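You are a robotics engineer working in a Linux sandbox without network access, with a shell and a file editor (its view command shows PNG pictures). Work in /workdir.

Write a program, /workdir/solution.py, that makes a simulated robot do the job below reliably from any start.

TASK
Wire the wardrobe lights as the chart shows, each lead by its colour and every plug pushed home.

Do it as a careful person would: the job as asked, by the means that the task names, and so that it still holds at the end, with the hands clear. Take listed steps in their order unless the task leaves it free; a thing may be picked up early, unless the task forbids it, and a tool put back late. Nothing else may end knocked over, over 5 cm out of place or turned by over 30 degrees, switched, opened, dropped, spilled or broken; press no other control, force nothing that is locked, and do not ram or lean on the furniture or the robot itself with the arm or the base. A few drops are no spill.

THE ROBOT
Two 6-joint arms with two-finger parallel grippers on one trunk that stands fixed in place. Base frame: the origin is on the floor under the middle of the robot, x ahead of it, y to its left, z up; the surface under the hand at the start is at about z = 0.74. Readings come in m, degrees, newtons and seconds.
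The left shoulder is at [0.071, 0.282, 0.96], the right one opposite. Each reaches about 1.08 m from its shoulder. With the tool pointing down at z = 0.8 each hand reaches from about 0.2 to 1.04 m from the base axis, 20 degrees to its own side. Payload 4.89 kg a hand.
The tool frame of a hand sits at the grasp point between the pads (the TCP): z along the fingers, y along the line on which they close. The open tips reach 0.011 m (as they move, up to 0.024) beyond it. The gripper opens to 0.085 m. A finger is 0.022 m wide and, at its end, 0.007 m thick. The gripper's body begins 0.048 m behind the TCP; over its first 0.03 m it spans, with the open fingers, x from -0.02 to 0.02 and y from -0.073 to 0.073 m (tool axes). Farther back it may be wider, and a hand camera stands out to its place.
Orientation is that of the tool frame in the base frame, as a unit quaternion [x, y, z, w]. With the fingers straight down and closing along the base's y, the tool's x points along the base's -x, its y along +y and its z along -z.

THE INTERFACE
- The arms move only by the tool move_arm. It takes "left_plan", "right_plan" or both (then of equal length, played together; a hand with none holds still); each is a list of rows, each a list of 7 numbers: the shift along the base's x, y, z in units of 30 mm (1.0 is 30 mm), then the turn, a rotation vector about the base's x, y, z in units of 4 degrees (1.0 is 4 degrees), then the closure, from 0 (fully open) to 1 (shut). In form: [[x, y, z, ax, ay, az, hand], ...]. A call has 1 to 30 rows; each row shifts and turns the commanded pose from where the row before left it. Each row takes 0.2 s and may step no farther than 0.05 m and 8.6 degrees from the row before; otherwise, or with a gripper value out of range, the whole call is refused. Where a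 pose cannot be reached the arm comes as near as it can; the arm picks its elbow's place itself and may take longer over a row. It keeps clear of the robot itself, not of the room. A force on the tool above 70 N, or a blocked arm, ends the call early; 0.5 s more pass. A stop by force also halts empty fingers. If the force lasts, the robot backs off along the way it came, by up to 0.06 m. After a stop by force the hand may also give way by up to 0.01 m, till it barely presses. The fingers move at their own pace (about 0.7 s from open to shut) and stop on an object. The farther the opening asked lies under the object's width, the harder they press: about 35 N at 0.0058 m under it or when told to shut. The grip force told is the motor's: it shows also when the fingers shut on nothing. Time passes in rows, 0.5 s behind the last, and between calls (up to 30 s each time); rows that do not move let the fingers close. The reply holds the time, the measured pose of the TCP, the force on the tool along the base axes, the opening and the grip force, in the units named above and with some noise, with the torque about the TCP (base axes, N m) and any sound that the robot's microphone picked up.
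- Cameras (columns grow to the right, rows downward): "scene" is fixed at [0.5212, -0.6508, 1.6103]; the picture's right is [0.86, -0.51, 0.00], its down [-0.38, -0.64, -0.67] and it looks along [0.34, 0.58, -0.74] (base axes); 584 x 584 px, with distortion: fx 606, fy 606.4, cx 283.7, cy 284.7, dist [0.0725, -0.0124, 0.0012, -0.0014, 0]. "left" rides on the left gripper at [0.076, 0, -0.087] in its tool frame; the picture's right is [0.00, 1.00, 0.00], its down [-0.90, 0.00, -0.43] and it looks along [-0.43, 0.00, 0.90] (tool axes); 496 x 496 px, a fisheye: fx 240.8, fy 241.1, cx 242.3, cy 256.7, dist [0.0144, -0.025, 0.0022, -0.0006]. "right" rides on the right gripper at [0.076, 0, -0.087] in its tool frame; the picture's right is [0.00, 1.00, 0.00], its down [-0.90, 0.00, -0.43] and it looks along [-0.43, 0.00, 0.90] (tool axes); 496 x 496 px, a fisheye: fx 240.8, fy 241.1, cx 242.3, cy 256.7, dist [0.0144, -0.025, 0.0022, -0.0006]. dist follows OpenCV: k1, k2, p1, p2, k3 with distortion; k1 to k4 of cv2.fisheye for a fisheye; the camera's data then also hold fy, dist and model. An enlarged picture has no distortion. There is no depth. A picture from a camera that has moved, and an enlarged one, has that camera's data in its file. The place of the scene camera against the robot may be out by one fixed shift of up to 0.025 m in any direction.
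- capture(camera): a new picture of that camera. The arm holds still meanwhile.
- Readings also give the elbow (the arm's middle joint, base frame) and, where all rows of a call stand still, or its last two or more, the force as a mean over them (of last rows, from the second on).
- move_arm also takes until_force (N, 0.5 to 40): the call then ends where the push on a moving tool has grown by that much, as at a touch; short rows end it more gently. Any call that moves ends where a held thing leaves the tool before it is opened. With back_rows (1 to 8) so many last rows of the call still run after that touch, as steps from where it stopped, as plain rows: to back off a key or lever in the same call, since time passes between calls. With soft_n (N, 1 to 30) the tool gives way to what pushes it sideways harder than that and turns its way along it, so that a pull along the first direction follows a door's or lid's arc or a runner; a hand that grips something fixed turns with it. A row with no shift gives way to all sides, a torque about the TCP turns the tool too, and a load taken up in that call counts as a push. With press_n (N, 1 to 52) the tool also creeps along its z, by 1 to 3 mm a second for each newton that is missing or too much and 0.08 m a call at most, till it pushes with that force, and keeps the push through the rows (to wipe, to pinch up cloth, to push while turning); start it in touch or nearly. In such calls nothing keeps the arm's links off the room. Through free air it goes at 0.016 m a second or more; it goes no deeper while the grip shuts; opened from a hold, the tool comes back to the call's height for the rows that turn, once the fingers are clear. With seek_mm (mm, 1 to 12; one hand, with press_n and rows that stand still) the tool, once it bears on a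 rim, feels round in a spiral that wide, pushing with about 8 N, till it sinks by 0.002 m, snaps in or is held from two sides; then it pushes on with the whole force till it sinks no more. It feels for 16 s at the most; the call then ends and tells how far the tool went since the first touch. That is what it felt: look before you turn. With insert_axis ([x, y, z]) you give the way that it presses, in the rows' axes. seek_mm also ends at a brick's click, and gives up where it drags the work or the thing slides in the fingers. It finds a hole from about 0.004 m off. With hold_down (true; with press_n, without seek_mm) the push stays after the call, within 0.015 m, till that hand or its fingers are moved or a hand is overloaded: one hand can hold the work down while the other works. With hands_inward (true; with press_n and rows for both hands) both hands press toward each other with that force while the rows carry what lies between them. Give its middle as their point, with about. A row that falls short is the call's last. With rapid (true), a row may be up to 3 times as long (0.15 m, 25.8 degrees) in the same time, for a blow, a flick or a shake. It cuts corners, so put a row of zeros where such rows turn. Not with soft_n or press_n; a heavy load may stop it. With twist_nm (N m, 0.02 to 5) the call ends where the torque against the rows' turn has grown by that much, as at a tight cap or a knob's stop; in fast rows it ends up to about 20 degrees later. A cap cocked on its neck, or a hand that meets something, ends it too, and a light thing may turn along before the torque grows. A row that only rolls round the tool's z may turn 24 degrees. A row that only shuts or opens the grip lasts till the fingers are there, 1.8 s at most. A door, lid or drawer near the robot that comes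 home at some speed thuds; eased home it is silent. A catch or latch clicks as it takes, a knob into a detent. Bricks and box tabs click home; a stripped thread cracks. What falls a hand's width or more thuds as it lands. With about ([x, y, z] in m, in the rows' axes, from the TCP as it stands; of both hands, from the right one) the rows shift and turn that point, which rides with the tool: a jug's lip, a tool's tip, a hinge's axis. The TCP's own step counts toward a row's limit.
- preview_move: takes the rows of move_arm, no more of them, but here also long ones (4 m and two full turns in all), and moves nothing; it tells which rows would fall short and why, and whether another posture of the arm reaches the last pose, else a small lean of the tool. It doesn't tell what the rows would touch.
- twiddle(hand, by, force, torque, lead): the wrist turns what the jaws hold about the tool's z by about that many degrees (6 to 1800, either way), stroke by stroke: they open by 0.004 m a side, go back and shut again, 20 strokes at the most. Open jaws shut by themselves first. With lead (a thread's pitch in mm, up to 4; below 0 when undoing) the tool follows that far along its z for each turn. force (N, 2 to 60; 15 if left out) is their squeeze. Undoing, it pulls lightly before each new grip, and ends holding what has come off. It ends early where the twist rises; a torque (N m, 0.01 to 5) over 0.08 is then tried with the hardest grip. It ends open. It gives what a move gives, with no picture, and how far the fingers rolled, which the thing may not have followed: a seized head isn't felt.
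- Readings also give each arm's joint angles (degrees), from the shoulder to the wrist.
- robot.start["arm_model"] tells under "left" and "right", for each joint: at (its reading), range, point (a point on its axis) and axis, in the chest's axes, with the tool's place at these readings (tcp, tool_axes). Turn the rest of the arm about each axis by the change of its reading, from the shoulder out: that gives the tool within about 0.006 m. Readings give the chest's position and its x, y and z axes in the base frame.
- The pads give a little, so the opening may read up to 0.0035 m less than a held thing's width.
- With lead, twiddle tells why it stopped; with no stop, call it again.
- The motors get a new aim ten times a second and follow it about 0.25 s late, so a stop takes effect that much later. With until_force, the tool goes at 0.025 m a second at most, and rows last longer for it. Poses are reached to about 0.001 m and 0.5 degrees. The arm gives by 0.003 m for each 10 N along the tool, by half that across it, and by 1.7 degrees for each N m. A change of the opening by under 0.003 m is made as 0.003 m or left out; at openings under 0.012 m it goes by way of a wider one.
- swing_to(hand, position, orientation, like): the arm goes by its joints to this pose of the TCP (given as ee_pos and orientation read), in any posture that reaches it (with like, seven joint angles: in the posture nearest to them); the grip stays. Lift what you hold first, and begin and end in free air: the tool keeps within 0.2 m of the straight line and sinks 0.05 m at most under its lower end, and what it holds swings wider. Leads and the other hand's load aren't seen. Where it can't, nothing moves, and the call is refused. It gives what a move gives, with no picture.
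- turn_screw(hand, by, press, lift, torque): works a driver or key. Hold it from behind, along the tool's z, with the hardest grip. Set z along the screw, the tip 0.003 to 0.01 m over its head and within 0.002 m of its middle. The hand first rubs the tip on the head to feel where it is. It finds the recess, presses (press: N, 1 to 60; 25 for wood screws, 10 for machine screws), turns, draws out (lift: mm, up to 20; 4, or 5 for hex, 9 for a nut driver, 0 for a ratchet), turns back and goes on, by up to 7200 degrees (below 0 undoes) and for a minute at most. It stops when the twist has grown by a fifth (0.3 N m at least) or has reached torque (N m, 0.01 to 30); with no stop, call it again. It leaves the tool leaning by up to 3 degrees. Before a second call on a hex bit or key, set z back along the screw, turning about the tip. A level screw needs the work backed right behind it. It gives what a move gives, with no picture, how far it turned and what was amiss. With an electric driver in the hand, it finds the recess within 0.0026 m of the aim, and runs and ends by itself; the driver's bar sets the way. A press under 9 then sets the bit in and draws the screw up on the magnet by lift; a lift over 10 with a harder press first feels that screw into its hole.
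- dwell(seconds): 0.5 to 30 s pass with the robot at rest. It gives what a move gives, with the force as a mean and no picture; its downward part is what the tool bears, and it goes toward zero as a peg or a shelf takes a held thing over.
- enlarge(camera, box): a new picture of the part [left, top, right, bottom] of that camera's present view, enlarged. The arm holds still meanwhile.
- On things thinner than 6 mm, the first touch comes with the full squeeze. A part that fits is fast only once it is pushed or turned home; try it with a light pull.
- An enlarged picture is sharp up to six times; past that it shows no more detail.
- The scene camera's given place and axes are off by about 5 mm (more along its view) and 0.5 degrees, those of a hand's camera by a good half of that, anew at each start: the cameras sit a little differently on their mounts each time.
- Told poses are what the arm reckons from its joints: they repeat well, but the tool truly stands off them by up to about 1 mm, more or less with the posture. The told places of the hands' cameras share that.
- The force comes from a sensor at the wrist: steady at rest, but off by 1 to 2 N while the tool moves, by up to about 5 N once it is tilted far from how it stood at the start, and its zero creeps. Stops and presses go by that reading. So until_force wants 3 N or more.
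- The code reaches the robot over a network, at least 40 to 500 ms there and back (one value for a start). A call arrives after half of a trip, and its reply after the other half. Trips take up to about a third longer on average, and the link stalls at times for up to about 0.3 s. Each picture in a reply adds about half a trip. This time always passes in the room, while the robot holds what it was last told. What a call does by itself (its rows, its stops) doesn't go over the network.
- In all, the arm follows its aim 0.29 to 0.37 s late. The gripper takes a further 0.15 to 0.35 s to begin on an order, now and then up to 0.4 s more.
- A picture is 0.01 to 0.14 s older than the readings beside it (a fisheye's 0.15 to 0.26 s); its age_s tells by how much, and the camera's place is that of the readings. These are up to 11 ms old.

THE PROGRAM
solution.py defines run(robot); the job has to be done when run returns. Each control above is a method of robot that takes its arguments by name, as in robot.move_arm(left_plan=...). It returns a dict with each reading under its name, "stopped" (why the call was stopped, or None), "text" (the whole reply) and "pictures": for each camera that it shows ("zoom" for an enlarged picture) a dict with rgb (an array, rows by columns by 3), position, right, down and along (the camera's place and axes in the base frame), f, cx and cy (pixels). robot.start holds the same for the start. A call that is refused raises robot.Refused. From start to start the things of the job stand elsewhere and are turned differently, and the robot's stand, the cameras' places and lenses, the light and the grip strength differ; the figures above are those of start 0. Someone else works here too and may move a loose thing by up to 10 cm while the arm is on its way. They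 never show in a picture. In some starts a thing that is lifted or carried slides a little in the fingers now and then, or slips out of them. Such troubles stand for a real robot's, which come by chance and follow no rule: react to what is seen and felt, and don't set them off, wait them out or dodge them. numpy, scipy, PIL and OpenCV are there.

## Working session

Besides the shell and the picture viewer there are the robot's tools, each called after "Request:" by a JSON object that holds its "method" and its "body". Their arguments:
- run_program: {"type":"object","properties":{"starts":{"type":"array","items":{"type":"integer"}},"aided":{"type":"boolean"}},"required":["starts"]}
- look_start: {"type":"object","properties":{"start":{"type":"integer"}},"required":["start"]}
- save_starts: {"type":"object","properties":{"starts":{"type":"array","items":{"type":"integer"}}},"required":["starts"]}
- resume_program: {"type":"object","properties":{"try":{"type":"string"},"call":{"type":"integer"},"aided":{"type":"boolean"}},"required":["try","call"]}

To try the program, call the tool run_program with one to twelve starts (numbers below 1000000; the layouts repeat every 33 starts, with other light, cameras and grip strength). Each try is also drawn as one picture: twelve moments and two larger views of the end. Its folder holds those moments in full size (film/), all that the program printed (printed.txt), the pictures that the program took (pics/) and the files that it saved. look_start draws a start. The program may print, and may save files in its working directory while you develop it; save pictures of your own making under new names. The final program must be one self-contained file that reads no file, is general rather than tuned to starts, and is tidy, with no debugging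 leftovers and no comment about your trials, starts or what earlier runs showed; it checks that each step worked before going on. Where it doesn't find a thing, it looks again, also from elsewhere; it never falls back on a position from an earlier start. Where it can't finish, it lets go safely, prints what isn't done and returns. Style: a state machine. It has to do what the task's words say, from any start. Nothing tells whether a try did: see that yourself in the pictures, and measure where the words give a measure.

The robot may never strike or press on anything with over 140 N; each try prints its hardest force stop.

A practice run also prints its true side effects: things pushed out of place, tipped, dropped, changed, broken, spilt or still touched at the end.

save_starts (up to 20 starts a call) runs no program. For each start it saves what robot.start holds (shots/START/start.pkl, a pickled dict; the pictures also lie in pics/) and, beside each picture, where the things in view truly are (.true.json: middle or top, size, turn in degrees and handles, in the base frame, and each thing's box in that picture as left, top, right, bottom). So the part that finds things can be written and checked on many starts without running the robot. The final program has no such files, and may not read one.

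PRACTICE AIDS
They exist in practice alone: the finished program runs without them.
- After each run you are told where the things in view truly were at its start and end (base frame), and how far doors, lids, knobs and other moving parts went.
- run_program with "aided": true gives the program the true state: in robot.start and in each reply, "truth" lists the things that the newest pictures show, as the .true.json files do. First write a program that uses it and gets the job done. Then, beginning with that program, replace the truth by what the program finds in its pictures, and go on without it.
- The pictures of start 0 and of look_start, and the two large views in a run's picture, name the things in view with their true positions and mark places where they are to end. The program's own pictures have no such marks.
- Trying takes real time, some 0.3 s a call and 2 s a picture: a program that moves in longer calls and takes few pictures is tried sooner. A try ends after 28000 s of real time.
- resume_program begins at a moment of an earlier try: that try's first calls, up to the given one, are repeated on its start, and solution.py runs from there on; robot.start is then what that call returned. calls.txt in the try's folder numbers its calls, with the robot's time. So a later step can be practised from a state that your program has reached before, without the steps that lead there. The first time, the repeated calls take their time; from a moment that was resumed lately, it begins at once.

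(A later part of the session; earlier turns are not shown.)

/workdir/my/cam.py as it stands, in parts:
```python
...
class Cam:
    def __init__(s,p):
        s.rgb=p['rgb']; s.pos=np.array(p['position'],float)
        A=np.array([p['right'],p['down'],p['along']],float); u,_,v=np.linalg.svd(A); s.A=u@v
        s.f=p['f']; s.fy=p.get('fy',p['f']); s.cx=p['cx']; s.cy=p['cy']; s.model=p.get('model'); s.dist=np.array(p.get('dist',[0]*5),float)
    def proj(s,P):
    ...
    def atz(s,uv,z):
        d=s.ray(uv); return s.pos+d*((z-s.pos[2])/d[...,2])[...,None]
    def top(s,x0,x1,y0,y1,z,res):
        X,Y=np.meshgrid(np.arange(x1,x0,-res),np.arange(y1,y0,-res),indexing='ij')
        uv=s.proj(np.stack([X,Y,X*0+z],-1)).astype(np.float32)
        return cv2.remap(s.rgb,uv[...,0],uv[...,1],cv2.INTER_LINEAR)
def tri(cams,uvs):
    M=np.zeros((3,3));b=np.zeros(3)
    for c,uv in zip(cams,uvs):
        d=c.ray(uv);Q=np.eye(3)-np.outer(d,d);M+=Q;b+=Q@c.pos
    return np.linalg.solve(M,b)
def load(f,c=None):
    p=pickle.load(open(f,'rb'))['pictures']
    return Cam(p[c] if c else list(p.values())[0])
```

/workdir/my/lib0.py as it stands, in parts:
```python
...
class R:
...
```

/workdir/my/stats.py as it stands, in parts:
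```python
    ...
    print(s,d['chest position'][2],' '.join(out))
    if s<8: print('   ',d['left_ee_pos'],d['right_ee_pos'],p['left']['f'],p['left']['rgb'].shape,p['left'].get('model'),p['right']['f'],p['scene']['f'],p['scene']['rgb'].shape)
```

View /workdir/my/v.png

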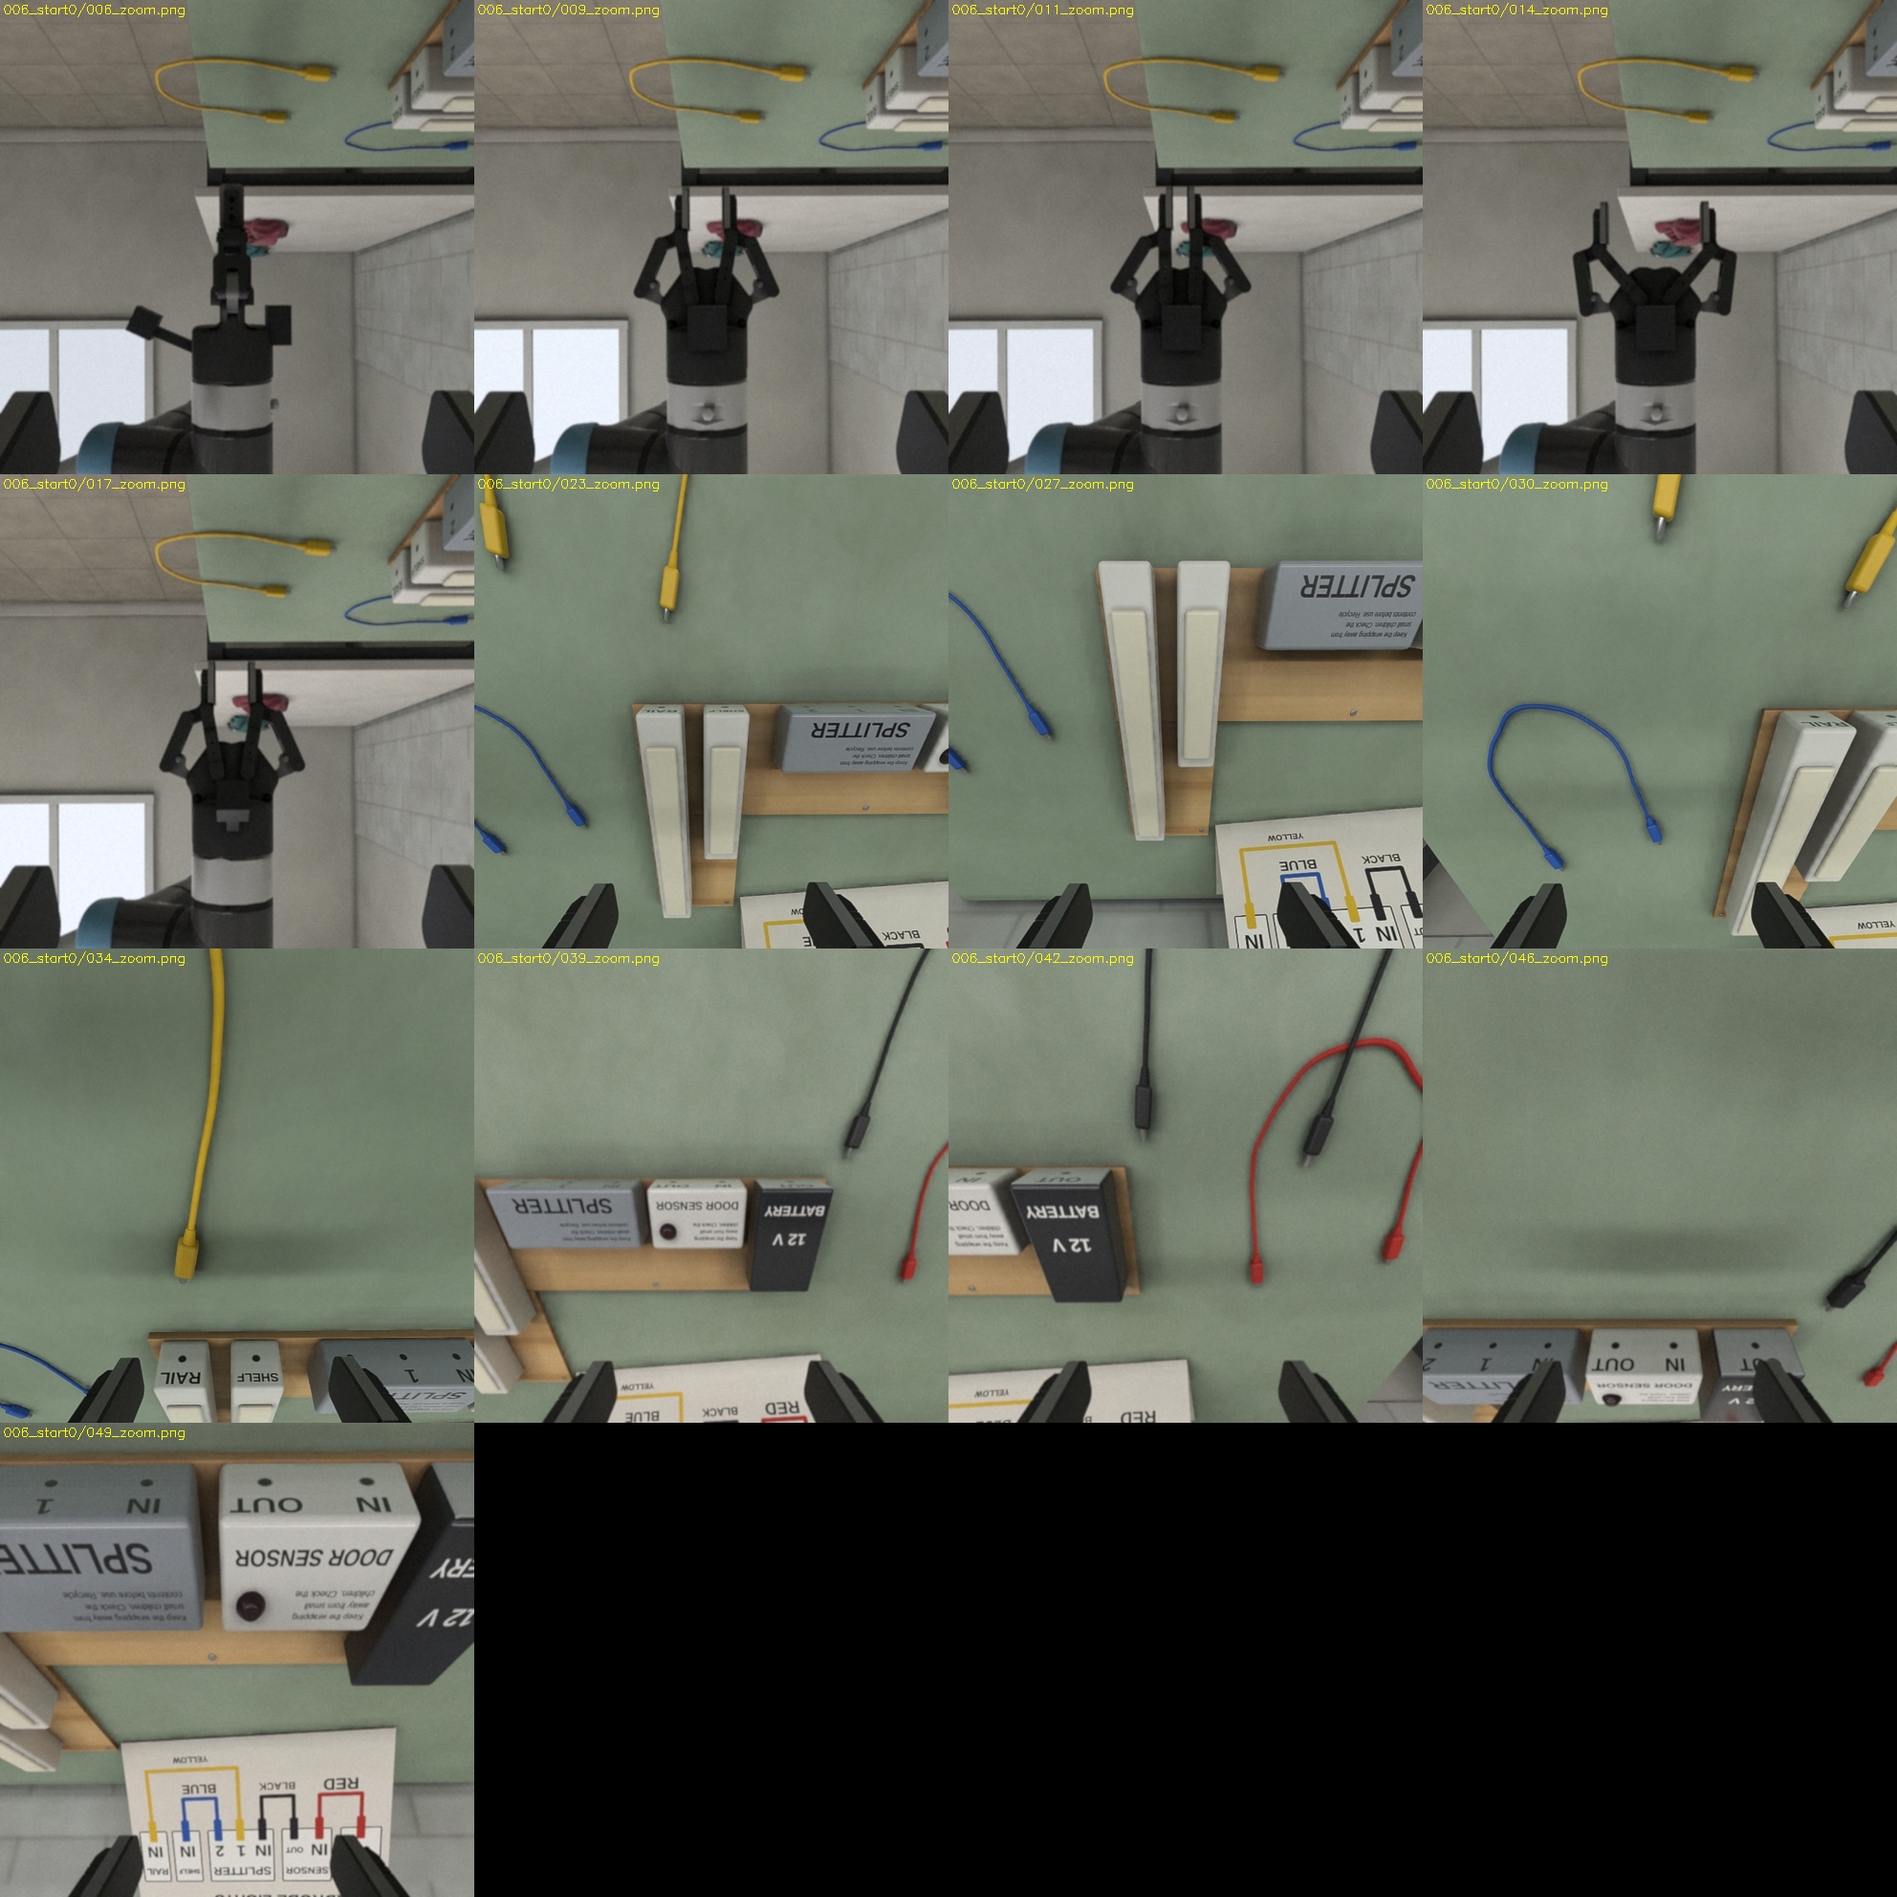

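```bash
cd /workdir; cat > my/t2.py <<'E'
import sys; sys.path.insert(0,'my')
from cam import *
from scipy.spatial.transform import Rotation as Rot
D='runs/006_start0/'
def plane(c,o,a,b,ra,rb,res,tick):
    A,B=np.meshgrid(np.arange(*ra,res),np.arange(*rb,res))
    uv=c.proj(o+A[...,None]*a+B[...,None]*b).astype(np.float32)
    im=cv2.remap(c.rgb,uv[...,0],uv[...,1],cv2.INTER_CUBIC)[...,::-1].copy()
    im=(255*(im/255)**0.7).astype(np.uint8)
    for t in np.arange(-2,2,tick):
        i=int(round((t-ra[0])/res));j=int(round((t-rb[0])/res))
        if 0<=i<im.shape[1]: im[::4,i]=(255,255,0);cv2.putText(im,f'{t*1000:.0f}',(i,10),0,0.35,(0,0,255))
        if 0<=j<im.shape[0]: im[j,::4]=(255,255,0);cv2.putText(im,f'{t*1000:.0f}',(0,j),0,0.35,(0,0,255))
    return im
ims=[]
for i,ax in [(0,0),(1,1),(2,1),(3,1)]:
    c=load(D+f'g{i}.pkl');x=pickle.load(open(D+f'g{i}_pose.pkl','rb'));R=Rot.from_quat(x['right_orientation']).as_matrix()
    ims.append(plane(c,np.array(x['right_ee_pos']),R[:,ax],R[:,2],(-0.1,0.12),(-0.22,0.04),0.00045,0.02))
cv2.imwrite('my/v.png',np.hstack(ims))
def T(l): 
    cs=[load(D+n+'.pkl') for n,_ in l];uv=[(np.array(u)*1984/1932)%496 for _,u in l]
    P=tri(cs,uv);return P.round(4),[np.linalg.norm(c.proj(P)-u).round(1) for c,u in zip(cs,uv)]
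print('wood FR top',T([('rz0',(644,716)),('rz1',(1116,578)),('rz2',(1795,723)),('rz3',(151,1362))]))
print('rail top front',T([('rz0',(648,729)),('rz1',(1119,573)),('rz2',(1834,746))]))
print('rail top rear',T([('rz0',(677,934)),('rz1',(1157,855))]))
print('shelf top rear',T([('rz0',(718,875)),('rz1',(1201,781)),('rz2',(1838,896))]))
print('splitter top rear',T([('rz0',(805,786)),('rz1',(1293,661))]))
print('bat top rear',T([('lz0',(765,1314)),('lz1',(1073,1325))]))
print('bat top rear L',T([('lz0',(823,1314)),('lz1',(1142,1325))]))
print('wood FL',T([('lz0',(841,1201)),('lz1',(1146,1189)),('lz2',(1829,1350))]))
print('wood RL',T([('lz1',(1161,1315)),('lz1',(1161,1315.1))]),load(D+'lz1.pkl').atz((np.array((1161,1315))*1984/1932)%496,0.75))
print('chart',load(D+'lz3.pkl').atz((np.array([(123,1775),(403,1760)])*1984/1932)%496,0.74))
ims=[]
for n,z in [('rz1',0.75),('rz1',0.80),('lz0',0.75),('lz0',0.80)]:
    c=load(D+n+'.pkl')
    ims.append(plane(c,np.array([0,0,z]),np.array([0,1.,0]),np.array([1.,0,0]),(-0.24,0.34),(0.78,1.18),0.0006,0.02))
cv2.imwrite('my/v2.png',np.vstack([np.hstack(ims[:2]),np.hstack(ims[2:])]))
E
python3 my/t2.py
```

```text
wood FR top (array([ 0.81  , -0.1981,  0.746 ]), [np.float64(0.6), np.float64(0.3), np.float64(1.5), np.float64(1.9)])
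rail top front (array([ 0.8122, -0.1845,  0.7966]), [np.float64(0.6), np.float64(1.6), np.float64(1.2)])
rail top rear (array([ 1.1057, -0.1822,  0.7988]), [np.float64(0.7), np.float64(0.7)])
shelf top rear (array([ 0.9888, -0.1179,  0.7955]), [np.float64(0.8), np.float64(0.8), np.float64(1.7)])
splitter top rear (array([ 0.8686, -0.0296,  0.7947]), [np.float64(2.6), np.float64(3.0)])
bat top rear (array([0.9219, 0.2241, 0.8014]), [np.float64(0.0), np.float64(0.0)])
bat top rear L (array([0.9232, 0.2916, 0.7995]), [np.float64(0.1), np.float64(0.2)])
wood FL (array([0.8128, 0.302 , 0.7485]), [np.float64(0.2), np.float64(0.3), np.float64(0.6)])
wood RL (array([0.754 , 0.3492, 1.0137]), [np.float64(0.1), np.float64(0.1)]) [0.94746494 0.30293403 0.75      ]
chart [[ 1.13493362 -0.06213333  0.74      ]
 [ 1.09114644  0.37114289  0.74      ]]
```

View /workdir/my/v.png

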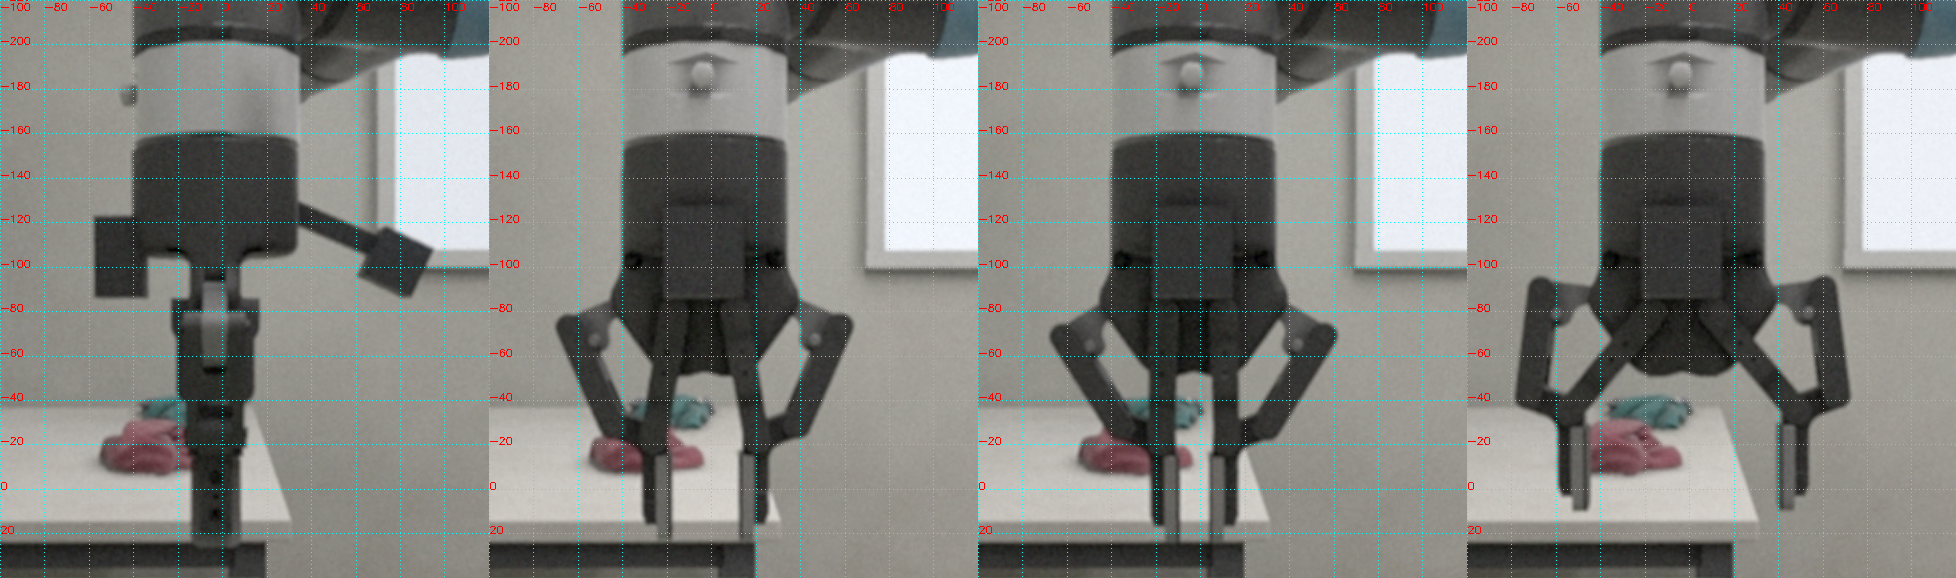

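View /workdir/my/v2.png

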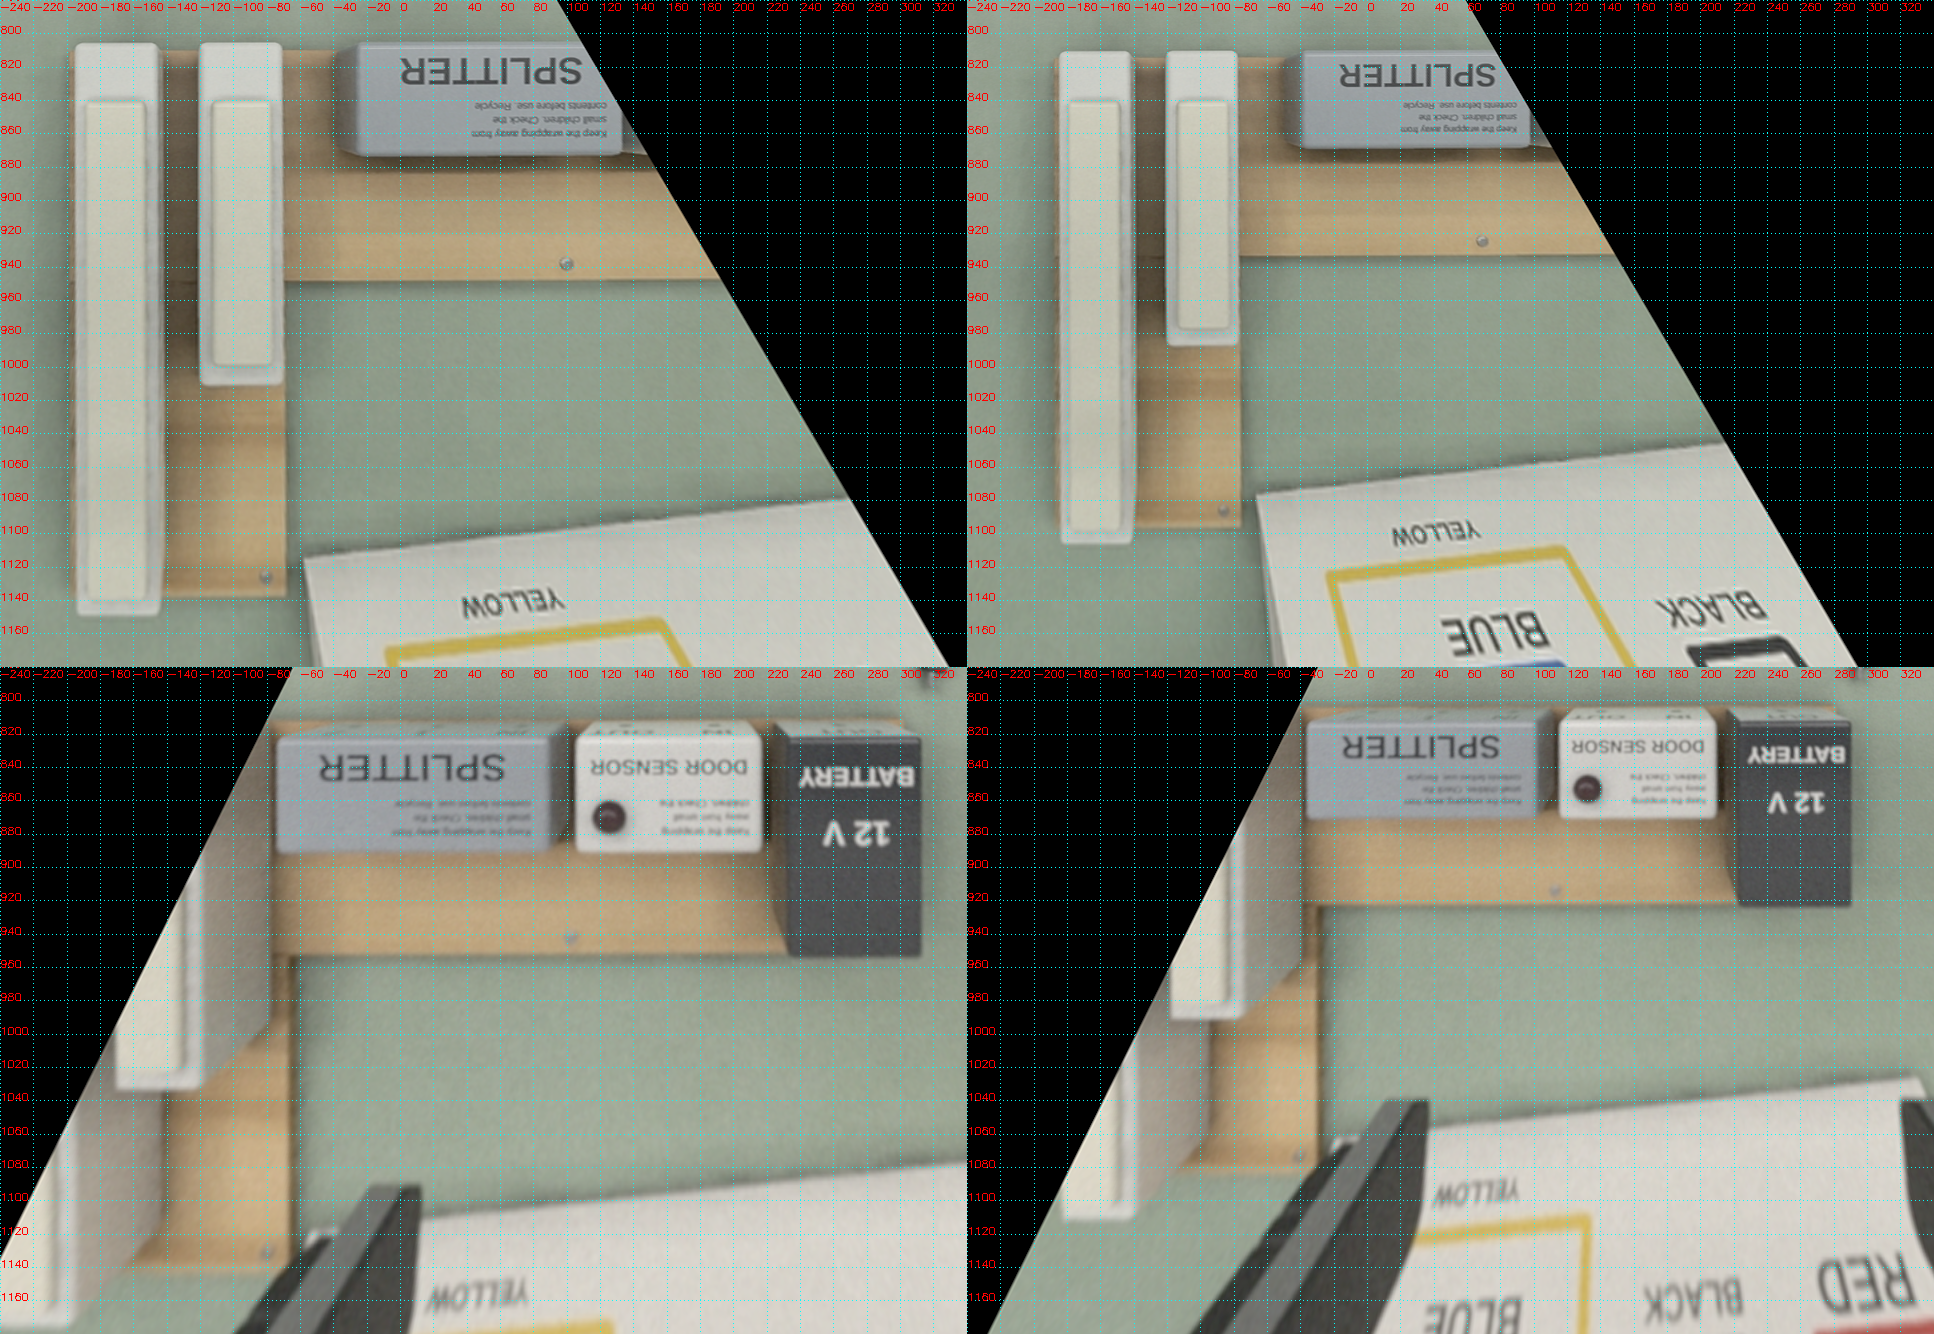

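```bash
cd /workdir; cat > my/t3.py <<'E'
import sys; sys.path.insert(0,'my')
from cam import *
import json
rows={}
for s in range(33):
    d=pickle.load(open(f'shots/{s}/start.pkl','rb'))
    for h in ('left','right'):
        c=Cam(d['pictures'][h]);t=c.top(0.62,1.1,-0.45,0.45,0.74,0.004).reshape(-1,3).astype(float)+1
        l=np.log(t);g=l[:,1]-(l[:,0]+l[:,2])/2
        ok=(t.min(1)>50)&(abs(l[:,0]-l[:,2])<0.3)
        m=ok&(g>np.percentile(g[ok],50));T=np.median(t[m],0)
        rows.setdefault('table',[]).append(np.r_[T,np.log(T[0]/T[1]),np.log(T[2]/T[1])])
        for th in json.load(open(f'shots/{s}/pics/000_{h}.true.json'))['things']:
            if 'plug' in th['name'] and 'box' in th and abs(th['centre'][1]-c.pos[1])<0.2 and th['centre'][0]-c.pos[0]<0.2:
                u,v=np.round(c.proj(th['centre'])).astype(int);p=c.rgb[v-1:v+2,u-1:u+2].reshape(-1,3).mean(0)
                q=np.log((p+8)/(T+8));rows.setdefault(th['name'],[]).append(np.r_[p,q[0]-q[1],q[2]-q[1],q.mean()])
np.set_printoptions(precision=2,suppress=True,linewidth=150)
for k,v in rows.items(): print(k,len(v));print(np.percentile(v,[0,10,50,90,100],axis=0))
for f,pts in [('runs/006_start0/lz0.pkl',{'table':(100,100),'wood':(200,340),'white':(200,280),'split':(60,280),'bat':(320,340),'black':(400,190),'red':(454,335),'shadow':(200,225)})]:
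    c=load(f);T=c.rgb[90:110,90:110].mean((0,1))
    for k,(u,v) in pts.items():
        p=c.rgb[v-1:v+2,u-1:u+2].mean((0,1));q=np.log((p+8)/(T+8));print(k,p,np.r_[q[0]-q[1],q[2]-q[1],q.mean()])
E
python3 my/t3.py
```

```text
table 66
[[101.   111.    92.    -0.16  -0.24]
 [111.5  125.   104.5   -0.13  -0.22]
 [125.   137.   114.    -0.09  -0.18]
 [136.   146.5  121.5   -0.06  -0.15]
 [171.   185.   155.    -0.02  -0.13]]
yellow plug 26
[[102.33  98.11  30.33   0.1   -0.96  -0.36]
 [151.5  127.11  45.28   0.23  -0.95  -0.23]
 [196.94 159.22  52.67   0.28  -0.87  -0.05]
 [214.33 179.11  66.17   0.29  -0.57   0.03]
 [245.22 198.89  71.78   0.3   -0.2    0.13]]
black plug 35
[[32.44 32.89 27.33  0.05  0.05 -1.25]
 [33.71 33.96 32.4   0.06  0.1  -1.03]
 [44.   43.78 40.44  0.09  0.14 -0.97]
 [48.67 47.84 44.98  0.1   0.15 -0.87]
 [57.89 57.56 57.78  0.11  0.17 -0.63]]
table [136.67 145.22 127.  ] [0.01 0.   0.  ]
wood [168.67 140.    98.67] [ 0.24 -0.2  -0.02]
white [186.89 184.   178.11] [0.08 0.1  0.28]
split [130.78 133.67 137.67] [ 0.04  0.16 -0.01]
bat [49.11 50.   50.  ] [ 0.05  0.13 -0.91]
black [63.11 61.22 61.67] [ 0.09  0.14 -0.72]
red [152.    48.22  42.44] [ 1.11  0.02 -0.63]
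shadow [110.44 120.33 104.56] [-0.02 -0.   -0.19]
```

```bash
mkdir -p /workdir/src; cd /workdir; cat > src/a_base.py <<'E'
"""Wire the wardrobe lights: read the chart, then plug each lead in, end by end.

Lengths are in metres and angles in degrees. A hand's attitude is (yaw, lean): at (0, 0) the
fingers point down and the hand's camera is on the robot's side; lean tips the fingers ahead.
"""
from dataclasses import dataclass

import cv2
import numpy as np
from scipy.optimize import least_squares
from scipy.spatial.transform import Rotation

HANDS = ("left", "right")
SIDE = {"left": 1.0, "right": -1.0}
COLOURS = ("red", "black", "yellow", "blue")
UP = np.array([0.0, 0.0, 1.0])
TABLE_Z = 0.74

# A plug, measured along its axis from its middle.
PLUG_HALF = 0.0065
BODY_FRONT, BODY_REAR = 0.014, -0.012
PLUG_TIP, PLUG_TAIL = 0.024, -0.024
CORD_RADIUS = 0.00225
CORD_LENGTH = 0.40

# The board, in its own frame: x into the devices from their faces, y to the left, z from the table.
SOCKET_Y = np.array([0.201, 0.133, 0.083, 0.025, -0.022, -0.069, -0.152, -0.216])
SOCKET_Z = 0.030
SOCKET_RADIUS = 0.003
BOARD_PARTS = (
    ("wood", (0.0, -0.250, 0.0), (0.140, 0.250, 0.008)),
    ("wood", (0.0, -0.250, 0.0), (0.330, -0.124, 0.008)),
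    ("white", (0.0, -0.238, 0.0), (0.300, -0.194, 0.061)),
    ("white", (0.0, -0.174, 0.0), (0.180, -0.130, 0.061)),
    ("grey", (0.0, -0.092, 0.0), (0.060, 0.048, 0.058)),
    ("white", (0.0, 0.060, 0.0), (0.060, 0.156, 0.062)),
    ("dark", (0.0, 0.166, 0.0), (0.110, 0.236, 0.060)),
)

# The gripper and the arm.
FULL_OPENING = 0.085
FINGER_TIP = 0.0235
WRIST_BACK, WRIST_LINK, WRIST_ASIDE, ARM_LENGTH = 0.242, 0.0997, 0.1333, 0.817


# ---------------------------------------------------------------- geometry

def turn(axis, degrees):
    return Rotation.from_euler(axis, degrees, degrees=True).as_matrix()


def attitude(yaw, lean):
    """The tool's axes, as columns, for a yaw and a lean."""
    return turn("z", yaw) @ turn("y", -lean) @ np.diag([-1.0, 1.0, -1.0])


def heading(yaw):
    return np.array([np.cos(np.radians(yaw)), np.sin(np.radians(yaw)), 0.0])


def bearing(vector):
    return np.degrees(np.arctan2(vector[1], vector[0]))


def wrap(degrees):
    return (degrees + 180.0) % 360.0 - 180.0


def ramp(value, low, high):
    """0 at low, 1 at high and linear between them."""
    return np.clip((value - low) / (high - low), 0.0, 1.0)


def shaded(eye, points, boxes, margin):
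    """Which points have one of the axis-aligned boxes between them and the eye."""
    ray = np.asarray(points - eye, np.float32)
    inverse = 1.0 / np.where(np.abs(ray) < 1e-9, np.float32(1e-9), ray)
    hit = np.zeros(ray.shape[:-1], bool)
    for low, high in boxes:
        enter, leave = 0.0, 1.0
        for k in range(3):
            a = np.float32(low[k] - margin - eye[k]) * inverse[..., k]
            b = np.float32(high[k] + margin - eye[k]) * inverse[..., k]
            enter, leave = np.maximum(enter, np.minimum(a, b)), np.minimum(leave, np.maximum(a, b))
        hit |= enter < leave
    return hit


def box_distance(points, boxes):
    """Each point's distance from the nearest of the boxes; below 0 inside one."""
    nearest = np.full(points.shape[:-1], np.inf)
    for low, high in boxes:
        gap = np.maximum(np.subtract(low, points), np.subtract(points, high))
        distance = np.linalg.norm(np.maximum(gap, 0), axis=-1) + np.minimum(gap.max(-1), 0)
        nearest = np.minimum(nearest, distance)
    return nearest


def finger_tip(opening):
    """How far the finger tips stand beyond the TCP at this opening."""
    return FINGER_TIP - 0.057 * (1 - np.sqrt(1 - ((opening / 2 - 0.0058) / 0.0585) ** 2))


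def gripper_boxes(opening):
    """The gripper's outline in the tool frame, without its camera."""
    inner, tip = opening / 2, finger_tip(opening)
    finger = (
        (0.011, inner, inner + 0.007, tip - 0.038, tip),
        (0.011, inner, inner + 0.013, tip - 0.046, tip - 0.006),
        (0.015, inner - 0.002, inner + 0.034, tip - 0.062, tip - 0.042),
        (0.020, 0.5 * inner, max(inner + 0.036, 0.056), tip - 0.082, tip - 0.060),
    )
    boxes = [((-0.020, -0.073, -0.100), (0.020, 0.073, -0.050)),
             ((-0.056, -0.038, -0.200), (0.038, 0.038, -0.086))]
    for x, near, far, back, front in finger:
        boxes += [((-x, near, back), (x, far, front)), ((-x, -far, back), (x, -near, front))]
    return boxes


def gripper_points(opening):
    """Points all over the gripper and its camera, in the tool frame."""
    points = []
    for low, high in gripper_boxes(opening) + [((0.064, -0.014, -0.118), (0.096, 0.014, -0.088))]:
        ticks = [np.linspace(a, b, int((b - a) / 0.016) + 2) for a, b in zip(low, high)]
        points.append(np.stack(np.meshgrid(*ticks), -1).reshape(-1, 3))
    return np.concatenate(points)


# ---------------------------------------------------------------- pictures

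class View:
    """A hand camera's picture with its camera model and the hand's pose at that moment."""

    def __init__(self, picture, tcp, axes, opening, mount_error):
        self.rgb = np.asarray(picture["rgb"], np.float32)
        self.tcp, self.axes, self.opening = tcp, axes, opening
        self.eye = np.asarray(picture["position"], float) + axes @ mount_error
        u, _, v = np.linalg.svd(np.array([picture["right"], picture["down"], picture["along"]]))
        self.frame = u @ v
        self.focal = np.array([picture["f"], picture.get("fy", picture["f"])])
        self.centre = np.array([picture["cx"], picture["cy"]])
        self.fisheye = picture["dist"] if picture.get("model") == "fisheye" else None

    def project(self, points):
        q = (np.asarray(points) - self.eye) @ self.frame.T
        if self.fisheye is None:
            flat = q[..., :2] / np.maximum(q[..., 2:], 1e-6)
        else:
            radius = np.linalg.norm(q[..., :2], axis=-1, keepdims=True) + 1e-12
            angle = np.minimum(np.arctan2(radius, q[..., 2:]), 1.3)
            bend = sum(k * angle ** (2 * i + 2) for i, k in enumerate(self.fisheye))
            flat = q[..., :2] / radius * angle * (1 + bend)
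        return flat * self.focal + self.centre

    def sample(self, points, image=None):
        """The picture's values, or those of an image like it, at a 2-D array of 3-D points."""
        return sample(self.rgb if image is None else image, self.project(points))

    def sees(self, points, margin=0.003):
        """Which points are in the picture and not behind the gripper."""
        pixels, size = self.project(points), np.array(self.rgb.shape[1::-1])
        inside = ((pixels > 2) & (pixels < size - 3)).all(-1)
        if self.fisheye is not None:
            inside &= np.linalg.norm(pixels - size / 2, axis=-1) < 0.51 * size[0]
        eye, points = (self.eye - self.tcp) @ self.axes, (points - self.tcp) @ self.axes
        return inside & ~shaded(eye, points, gripper_boxes(self.opening), margin)


def sample(image, pixels):
    pixels = np.asarray(pixels, np.float32)
    return cv2.remap(image, pixels[..., 0], pixels[..., 1], cv2.INTER_LINEAR,
                     borderMode=cv2.BORDER_REPLICATE)


def blur(image, sigma):
    return cv2.GaussianBlur(np.asarray(image, np.float32), (0, 0), sigma)


def disc(radius):
    size = 2 * int(round(radius)) + 1
    return cv2.getStructuringElement(cv2.MORPH_ELLIPSE, (size, size))


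class Grid:
    """A map's cells over the table: rows run along x and columns along y."""

    def __init__(self, low, high, cell):
        self.low, self.cell = np.array(low[:2], float), cell
        ticks = [np.arange(a, b, cell) for a, b in zip(low[:2], high[:2])]
        self.xy = np.stack(np.meshgrid(*ticks, indexing="ij"), -1)

    def points(self, z):
        return np.dstack([self.xy, np.full(self.xy.shape[:2], z)])

    def pixels(self, points):
        return ((np.asarray(points)[..., :2] - self.low) / self.cell)[..., ::-1]

    def read(self, image, points):
        pixels = self.pixels(points)
        flat = sample(np.asarray(image, np.float32), pixels.reshape(-1, 1, 2))
        return flat.reshape(pixels.shape[:-1])


def table_colour(rgb):
    """The colour of the green table top among these pixels."""
    rgb = rgb.reshape(-1, 3)
    log = np.log(rgb + 8)
    green = log[:, 1] - (log[:, 0] + log[:, 2]) / 2
    plain = (rgb.min(1) > 45) & (np.abs(log[:, 0] - log[:, 2]) < 0.3)
    return np.median(rgb[plain & (green >= np.percentile(green[plain], 55))], axis=0)


def tints(rgb, reference):
    """Redness, blueness and lightness against a reference colour, on a log scale."""
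    log = np.log((rgb + 8) / (np.asarray(reference, np.float32) + 8))
    return log[..., 0] - log[..., 1], log[..., 2] - log[..., 1], log.mean(-1)


def table_likeness(rgb, table):
    red, blue, light = tints(rgb, table)
    return ramp(np.hypot(red, blue), 0.11, 0.06) * ramp(light, -0.9, -0.7)


def colour_likeness(rgb, table, span):
    """For each lead's colour, how much each pixel has it; span is a plug's length in pixels."""
    red, blue, light = tints(rgb, table)
    likeness = {
        "red": ramp(red + 0.3 * np.minimum(blue, 0), 0.2, 0.8),
        "yellow": ramp(-blue - 0.8 * np.maximum(red - 0.3, 0), 0.2, 0.7),
        "blue": ramp(blue - red, 0.3, 1.0),
    }
    square = np.ones((int(span) | 1,) * 2, np.uint8)
    ground = np.minimum(cv2.morphologyEx(blur(light, 1.0), cv2.MORPH_CLOSE, square), 0.1)
    grey = ramp(blur(red + blue, 0.8), 0.03, 0.13)
    coloured = np.max(list(likeness.values()), axis=0)
    likeness["black"] = ramp(ground - light, 0.15, 0.65) * grey * ramp(coloured, 0.3, 0.05)
    return likeness


E
cat > src/b_board.py <<'E'
# ---------------------------------------------------------------- the board and the chart

@dataclass
class Board:
    origin: np.ndarray
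    yaw: float

    def __post_init__(self):
        self.axes = turn("z", self.yaw)
        self.ahead, self.left = self.axes[:, 0], self.axes[:, 1]
        self.boxes = [(low, high) for _, low, high in BOARD_PARTS]

    def to_base(self, points):
        return np.asarray(points) @ self.axes.T + self.origin

    def to_board(self, points):
        return (np.asarray(points) - self.origin) @ self.axes

    def socket(self, index):
        return self.to_base([0.0, SOCKET_Y[index], SOCKET_Z])


def find_board(views, tables):
    """Match the board's pattern of wood and devices with the views, seen from above."""
    cell = 0.004
    grid = Grid((0.3, -0.8), (1.6, 0.8), cell)
    evidence = dict.fromkeys(("table", "wood", "white", "grey", "dark"), 0.0)
    for view, table in zip(views, tables):
        for height, kinds in ((0.005, ("table", "wood")), (0.06, ("white", "grey", "dark"))):
            points = grid.points(TABLE_Z + height)
            rgb, seen = view.sample(points), view.sees(points)
            red, blue, light = tints(rgb, table)
            green = table_likeness(rgb, table)
            likeness = {
                "table": green,
                "wood": ramp(red, 0.12, 0.2) * ramp(blue, -0.02, -0.12) * ramp(blue, -0.7, -0.5),
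                "white": ramp(light, 0.05, 0.2) * (1 - green),
                "grey": ramp(blue, 0.08, 0.15) * ramp(light, -0.6, -0.4),
                "dark": ramp(light, -0.4, -0.7),
            }
            for kind in kinds:
                evidence[kind] = evidence[kind] + seen * (2 * likeness[kind] - 1)
    pattern = Grid((-0.1, -0.32), (0.4, 0.32), cell)
    best = (-np.inf, None)
    for yaw in range(-12, 13, 2):
        local = pattern.points(0.004) @ turn("z", yaw)
        parts = {kind: box_distance(local, [b for k, *b in BOARD_PARTS if k == kind])
                 for kind in ("wood", "white", "grey", "dark")}
        devices = np.min([parts[kind] for kind in ("white", "grey", "dark")], axis=0)
        masks = {kind: parts[kind] < 0 for kind in ("white", "grey", "dark")}
        masks["wood"] = (parts["wood"] < 0) & (devices > 0.012)
        masks["table"] = (parts["wood"] > 0.004) & (parts["wood"] < 0.03)
        score = sum(cv2.matchTemplate(np.float32(evidence[kind]), np.float32(mask / mask.sum()),
                                      cv2.TM_CCORR) for kind, mask in masks.items())
        score = score / (len(masks) * len(views))
        row, column = np.unravel_index(score.argmax(), score.shape)
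        if score[row, column] > best[0]:
            origin = np.append(grid.xy[row, column] - pattern.low, TABLE_Z)
            best = (score[row, column], Board(origin, float(yaw)))
    return best


E
cat > my/t4.py <<'E'
import pickle,time
exec(open('src/a_base.py').read()+open('src/b_board.py').read())
for s in range(33):
    d=pickle.load(open(f'shots/{s}/start.pkl','rb'));t=time.time()
    vs=[View(d['pictures'][h],np.array(d[h+'_ee_pos']),Rotation.from_quat(d[h+'_orientation']).as_matrix(),0.085,np.zeros(3)) for h in HANDS]
    g=Grid((0.6,-0.45),(1.1,0.45),0.005).points(TABLE_Z)
    ts=[table_colour(v.sample(g)[v.sees(g)]) for v in vs]
    sc,b=find_board(vs,ts);print(s,round(float(sc),2),b.origin.round(3)[:2],b.yaw,round(time.time()-t,1),end=' | ')
print([round(finger_tip(w),4) for w in (0,0.013,0.03,0.085)])
E
python3 my/t4.py
```

```text
0 0.2 [0.808 0.052] 0.0 0.5 | 1 0.29 [0.76  0.056] 0.0 0.5 | 2 0.35 [0.708 0.096] 0.0 0.4 | 3 0.23 [0.848 0.008] 0.0 0.5 | 4 0.4 [0.76  0.048] 0.0 0.5 | 5 0.44 [0.76 0.  ] 0.0 0.5 | 6 0.23 [ 0.856 -0.052] -2.0 0.5 | 7 0.4 [0.76 0.  ] 0.0 0.5 | 8 0.11 [ 0.8   -0.044] -2.0 0.5 | 9 0.3 [0.808 0.048] 0.0 0.5 | 10 0.12 [ 0.808 -0.048] -2.0 0.5 | 11 0.27 [0.852 0.056] -2.0 0.5 | 12 0.17 [0.808 0.   ] 0.0 0.5 | 13 0.48 [0.708 0.004] 0.0 0.4 | 14 0.15 [0.812 0.096] 0.0 0.4 | 15 0.14 [0.856 0.004] 0.0 0.4 | 16 0.36 [ 0.808 -0.052] 0.0 0.5 | 17 0.39 [0.712 0.048] 0.0 0.4 | 18 0.23 [0.76  0.096] 0.0 0.4 | 19 0.41 [0.704 0.048] 0.0 0.4 | 20 0.1 [0.8   0.104] -2.0 0.4 | 21 0.16 [0.86 0.1 ] 0.0 0.4 | 22 0.33 [0.756 0.044] 0.0 0.4 | 23 0.47 [ 0.76  -0.096] 0.0 0.4 | 24 0.25 [ 0.86  -0.052] 0.0 0.4 | 25 0.27 [ 0.756 -0.052] 0.0 0.4 | 26 0.25 [0.86  0.052] 0.0 0.4 | 27 0.28 [0.708 0.048] 0.0 0.4 | 28 0.2 [0.756 0.052] 0.0 0.4 | 29 0.34 [0.708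 0.104] -2.0 0.4 | 30 0.29 [0.708 0.1  ] 0.0 0.4 | 31 0.26 [ 0.804 -0.044] -2.0 0.4 | 32 0.47 [0.76 0.  ] 0.0 0.5 | [np.float64(0.0232), np.float64(0.0235), np.float64(0.0228), np.float64(0.0109)]
```

```bash
cd /workdir; cat > src/d_arm.py <<'E'
# ---------------------------------------------------------------- the arms

class Arm:
    """One arm with its gripper and its camera."""

    def __init__(self, robot, hand):
        self.robot, self.hand = robot, hand
        self.mount_error = np.zeros(3)
        self.closure = 0.0
        self.note(robot.start)
        self.yaw, self.lean = bearing(-self.axes[:, 0]), 0.0
        self.shoulder = (np.array(robot.start["arm_model"][hand]["point"][0])
                         + np.array(robot.start["chest position"]))

    def note(self, reply):
        """Keep this arm's readings from a reply."""
        self.tcp = np.array(reply[f"{self.hand}_ee_pos"])
        self.axes = Rotation.from_quat(reply[f"{self.hand}_orientation"]).as_matrix()
        self.opening = reply[f"{self.hand}_grip_width"]
        self.force = np.array(reply.get(f"{self.hand}_mean force", reply[f"{self.hand}_wrist_force"]))
        self.stopped = reply["stopped"]
        self.heard = " ".join(line for line in reply["text"].splitlines() if line.startswith("heard"))

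    def play(self, steps, **options):
        """Run (shift, turn) steps as rows, in as many calls as they take; True unless stopped."""
        rows = [[*map(float, np.divide(shift, 0.03)), *map(float, np.divide(spin, 4.0)), self.closure]
                for shift, spin in steps]
        for first in range(0, len(rows), 30):
            self.note(self.robot.move_arm(**{f"{self.hand}_plan": rows[first:first + 30]}, **options))
            if self.stopped:
                return False
        return True

    def go(self, target, yaw=None, lean=None, step=0.04, rest=1, **options):
        """Go straight to a pose, turning evenly on the way; yaw is not taken modulo 360."""
        yaw, lean = self.yaw if yaw is None else yaw, self.lean if lean is None else lean
        shift = np.asarray(target) - self.tcp
        count = int(max(np.linalg.norm(shift) / step, np.hypot(yaw - self.yaw, lean - self.lean) / 7)) + 1
        steps, axes, before = [], self.axes, self.yaw
        for part in np.arange(1, count + 1) / count:
            following = attitude(self.yaw + part * (yaw - self.yaw), self.lean + part * (lean - self.lean))
            spin = Rotation.from_matrix(following @ axes.T).as_rotvec(degrees=True)
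            spin *= min(1.0, 8.5 / (np.linalg.norm(spin) + 1e-9))
            steps.append((shift / count, spin))
            axes = Rotation.from_rotvec(spin, degrees=True).as_matrix() @ axes
        arrived = self.play(steps + [STILL] * rest, **options)
        middle = (before + yaw) / 2
        self.yaw = middle + wrap(bearing(self.axes[:, 1]) - 90 - middle)
        self.lean = np.degrees(np.arctan2(self.axes[2, 0] * -1, -self.axes[2, 2]))
        return arrived and np.linalg.norm(self.tcp - target) < 0.004

    def nudge(self, shift, step=0.002, rest=2, **options):
        """Shift the commanded pose, whatever load the tool is under."""
        count = int(np.linalg.norm(shift) / step) + 1
        return self.play([(np.asarray(shift) / count, np.zeros(3))] * count + [STILL] * rest, **options)

    def set_opening(self, opening):
        self.closure = float(np.clip(1 - opening / FULL_OPENING, 0, 1))
        self.play([STILL])

    def look(self, box=None):
        """The hand camera's whole picture, or a box of it enlarged."""
        if box is None:
            picture = self.robot.capture(camera=self.hand)["pictures"][self.hand]
        else:
            box = [int(round(edge)) for edge in box]
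            picture = self.robot.enlarge(camera=self.hand, box=box)["pictures"]["zoom"]
        return View(picture, self.tcp, self.axes, self.opening, self.mount_error)


STILL = (np.zeros(3), np.zeros(3))


E
cat > my/devlog.py <<'E'


import pickle as _pk
_look=Arm.look
_n=[0]
TAG=['']
def _logged(self,box=None):
    v=_look(self,box);_n[0]+=1
    d=dict(v.__dict__);d['rgb']=v.rgb.astype(np.uint8);d['hand']=self.hand;d['mount_error']=self.mount_error
    _pk.dump(d,open(f'v{_n[0]:03d}_{TAG[0]}.pkl','wb'));v.n=_n[0]
    return v
Arm.look=_logged
E
cat src/a_base.py src/b_board.py src/d_arm.py my/devlog.py > solution.py; cat >> solution.py <<'E'
def run(robot):
    arms={h:Arm(robot,h) for h in HANDS};vs=[]
    for h,a in arms.items():
        a.go([0.70,0.27*SIDE[h],1.02],0,25,rest=2);TAG[0]='survey';vs.append(a.look())
    g=Grid((0.6,-0.45),(1.1,0.45),0.005).points(TABLE_Z)
    ts=[table_colour(v.sample(g)[v.sees(g)]) for v in vs]
    sc,b=find_board(vs,ts);print(sc,b.origin,b.yaw)
    _pk.dump((b.origin,b.yaw),open('board.pkl','wb'))
    for h,a in arms.items():
        a.go([0.45,0.5*SIDE[h],1.05],0,20)
    for h,a in arms.items():
        if h=='left':
            a.go(b.to_base([0.0,0.1,0.27]),0,55,rest=2);TAG[0]='chart';a.look([122,110,362,350])
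        a.go(b.to_base([-0.13,0.0,0.10]),0,5,rest=2);TAG[0]='fing';a.look([142,220,342,420])
        for y in ([0.05,0.17] if h=='left' else [-0.06,-0.18]):
            a.go(b.to_base([-0.06,y,0.13]),0,25,rest=2);TAG[0]='sock';a.look([117,131,367,381])
            print(a.tcp,a.yaw,a.lean)
        a.go([0.45,0.5*SIDE[h],1.05],0,20)
E
```

```text
(no output)
```

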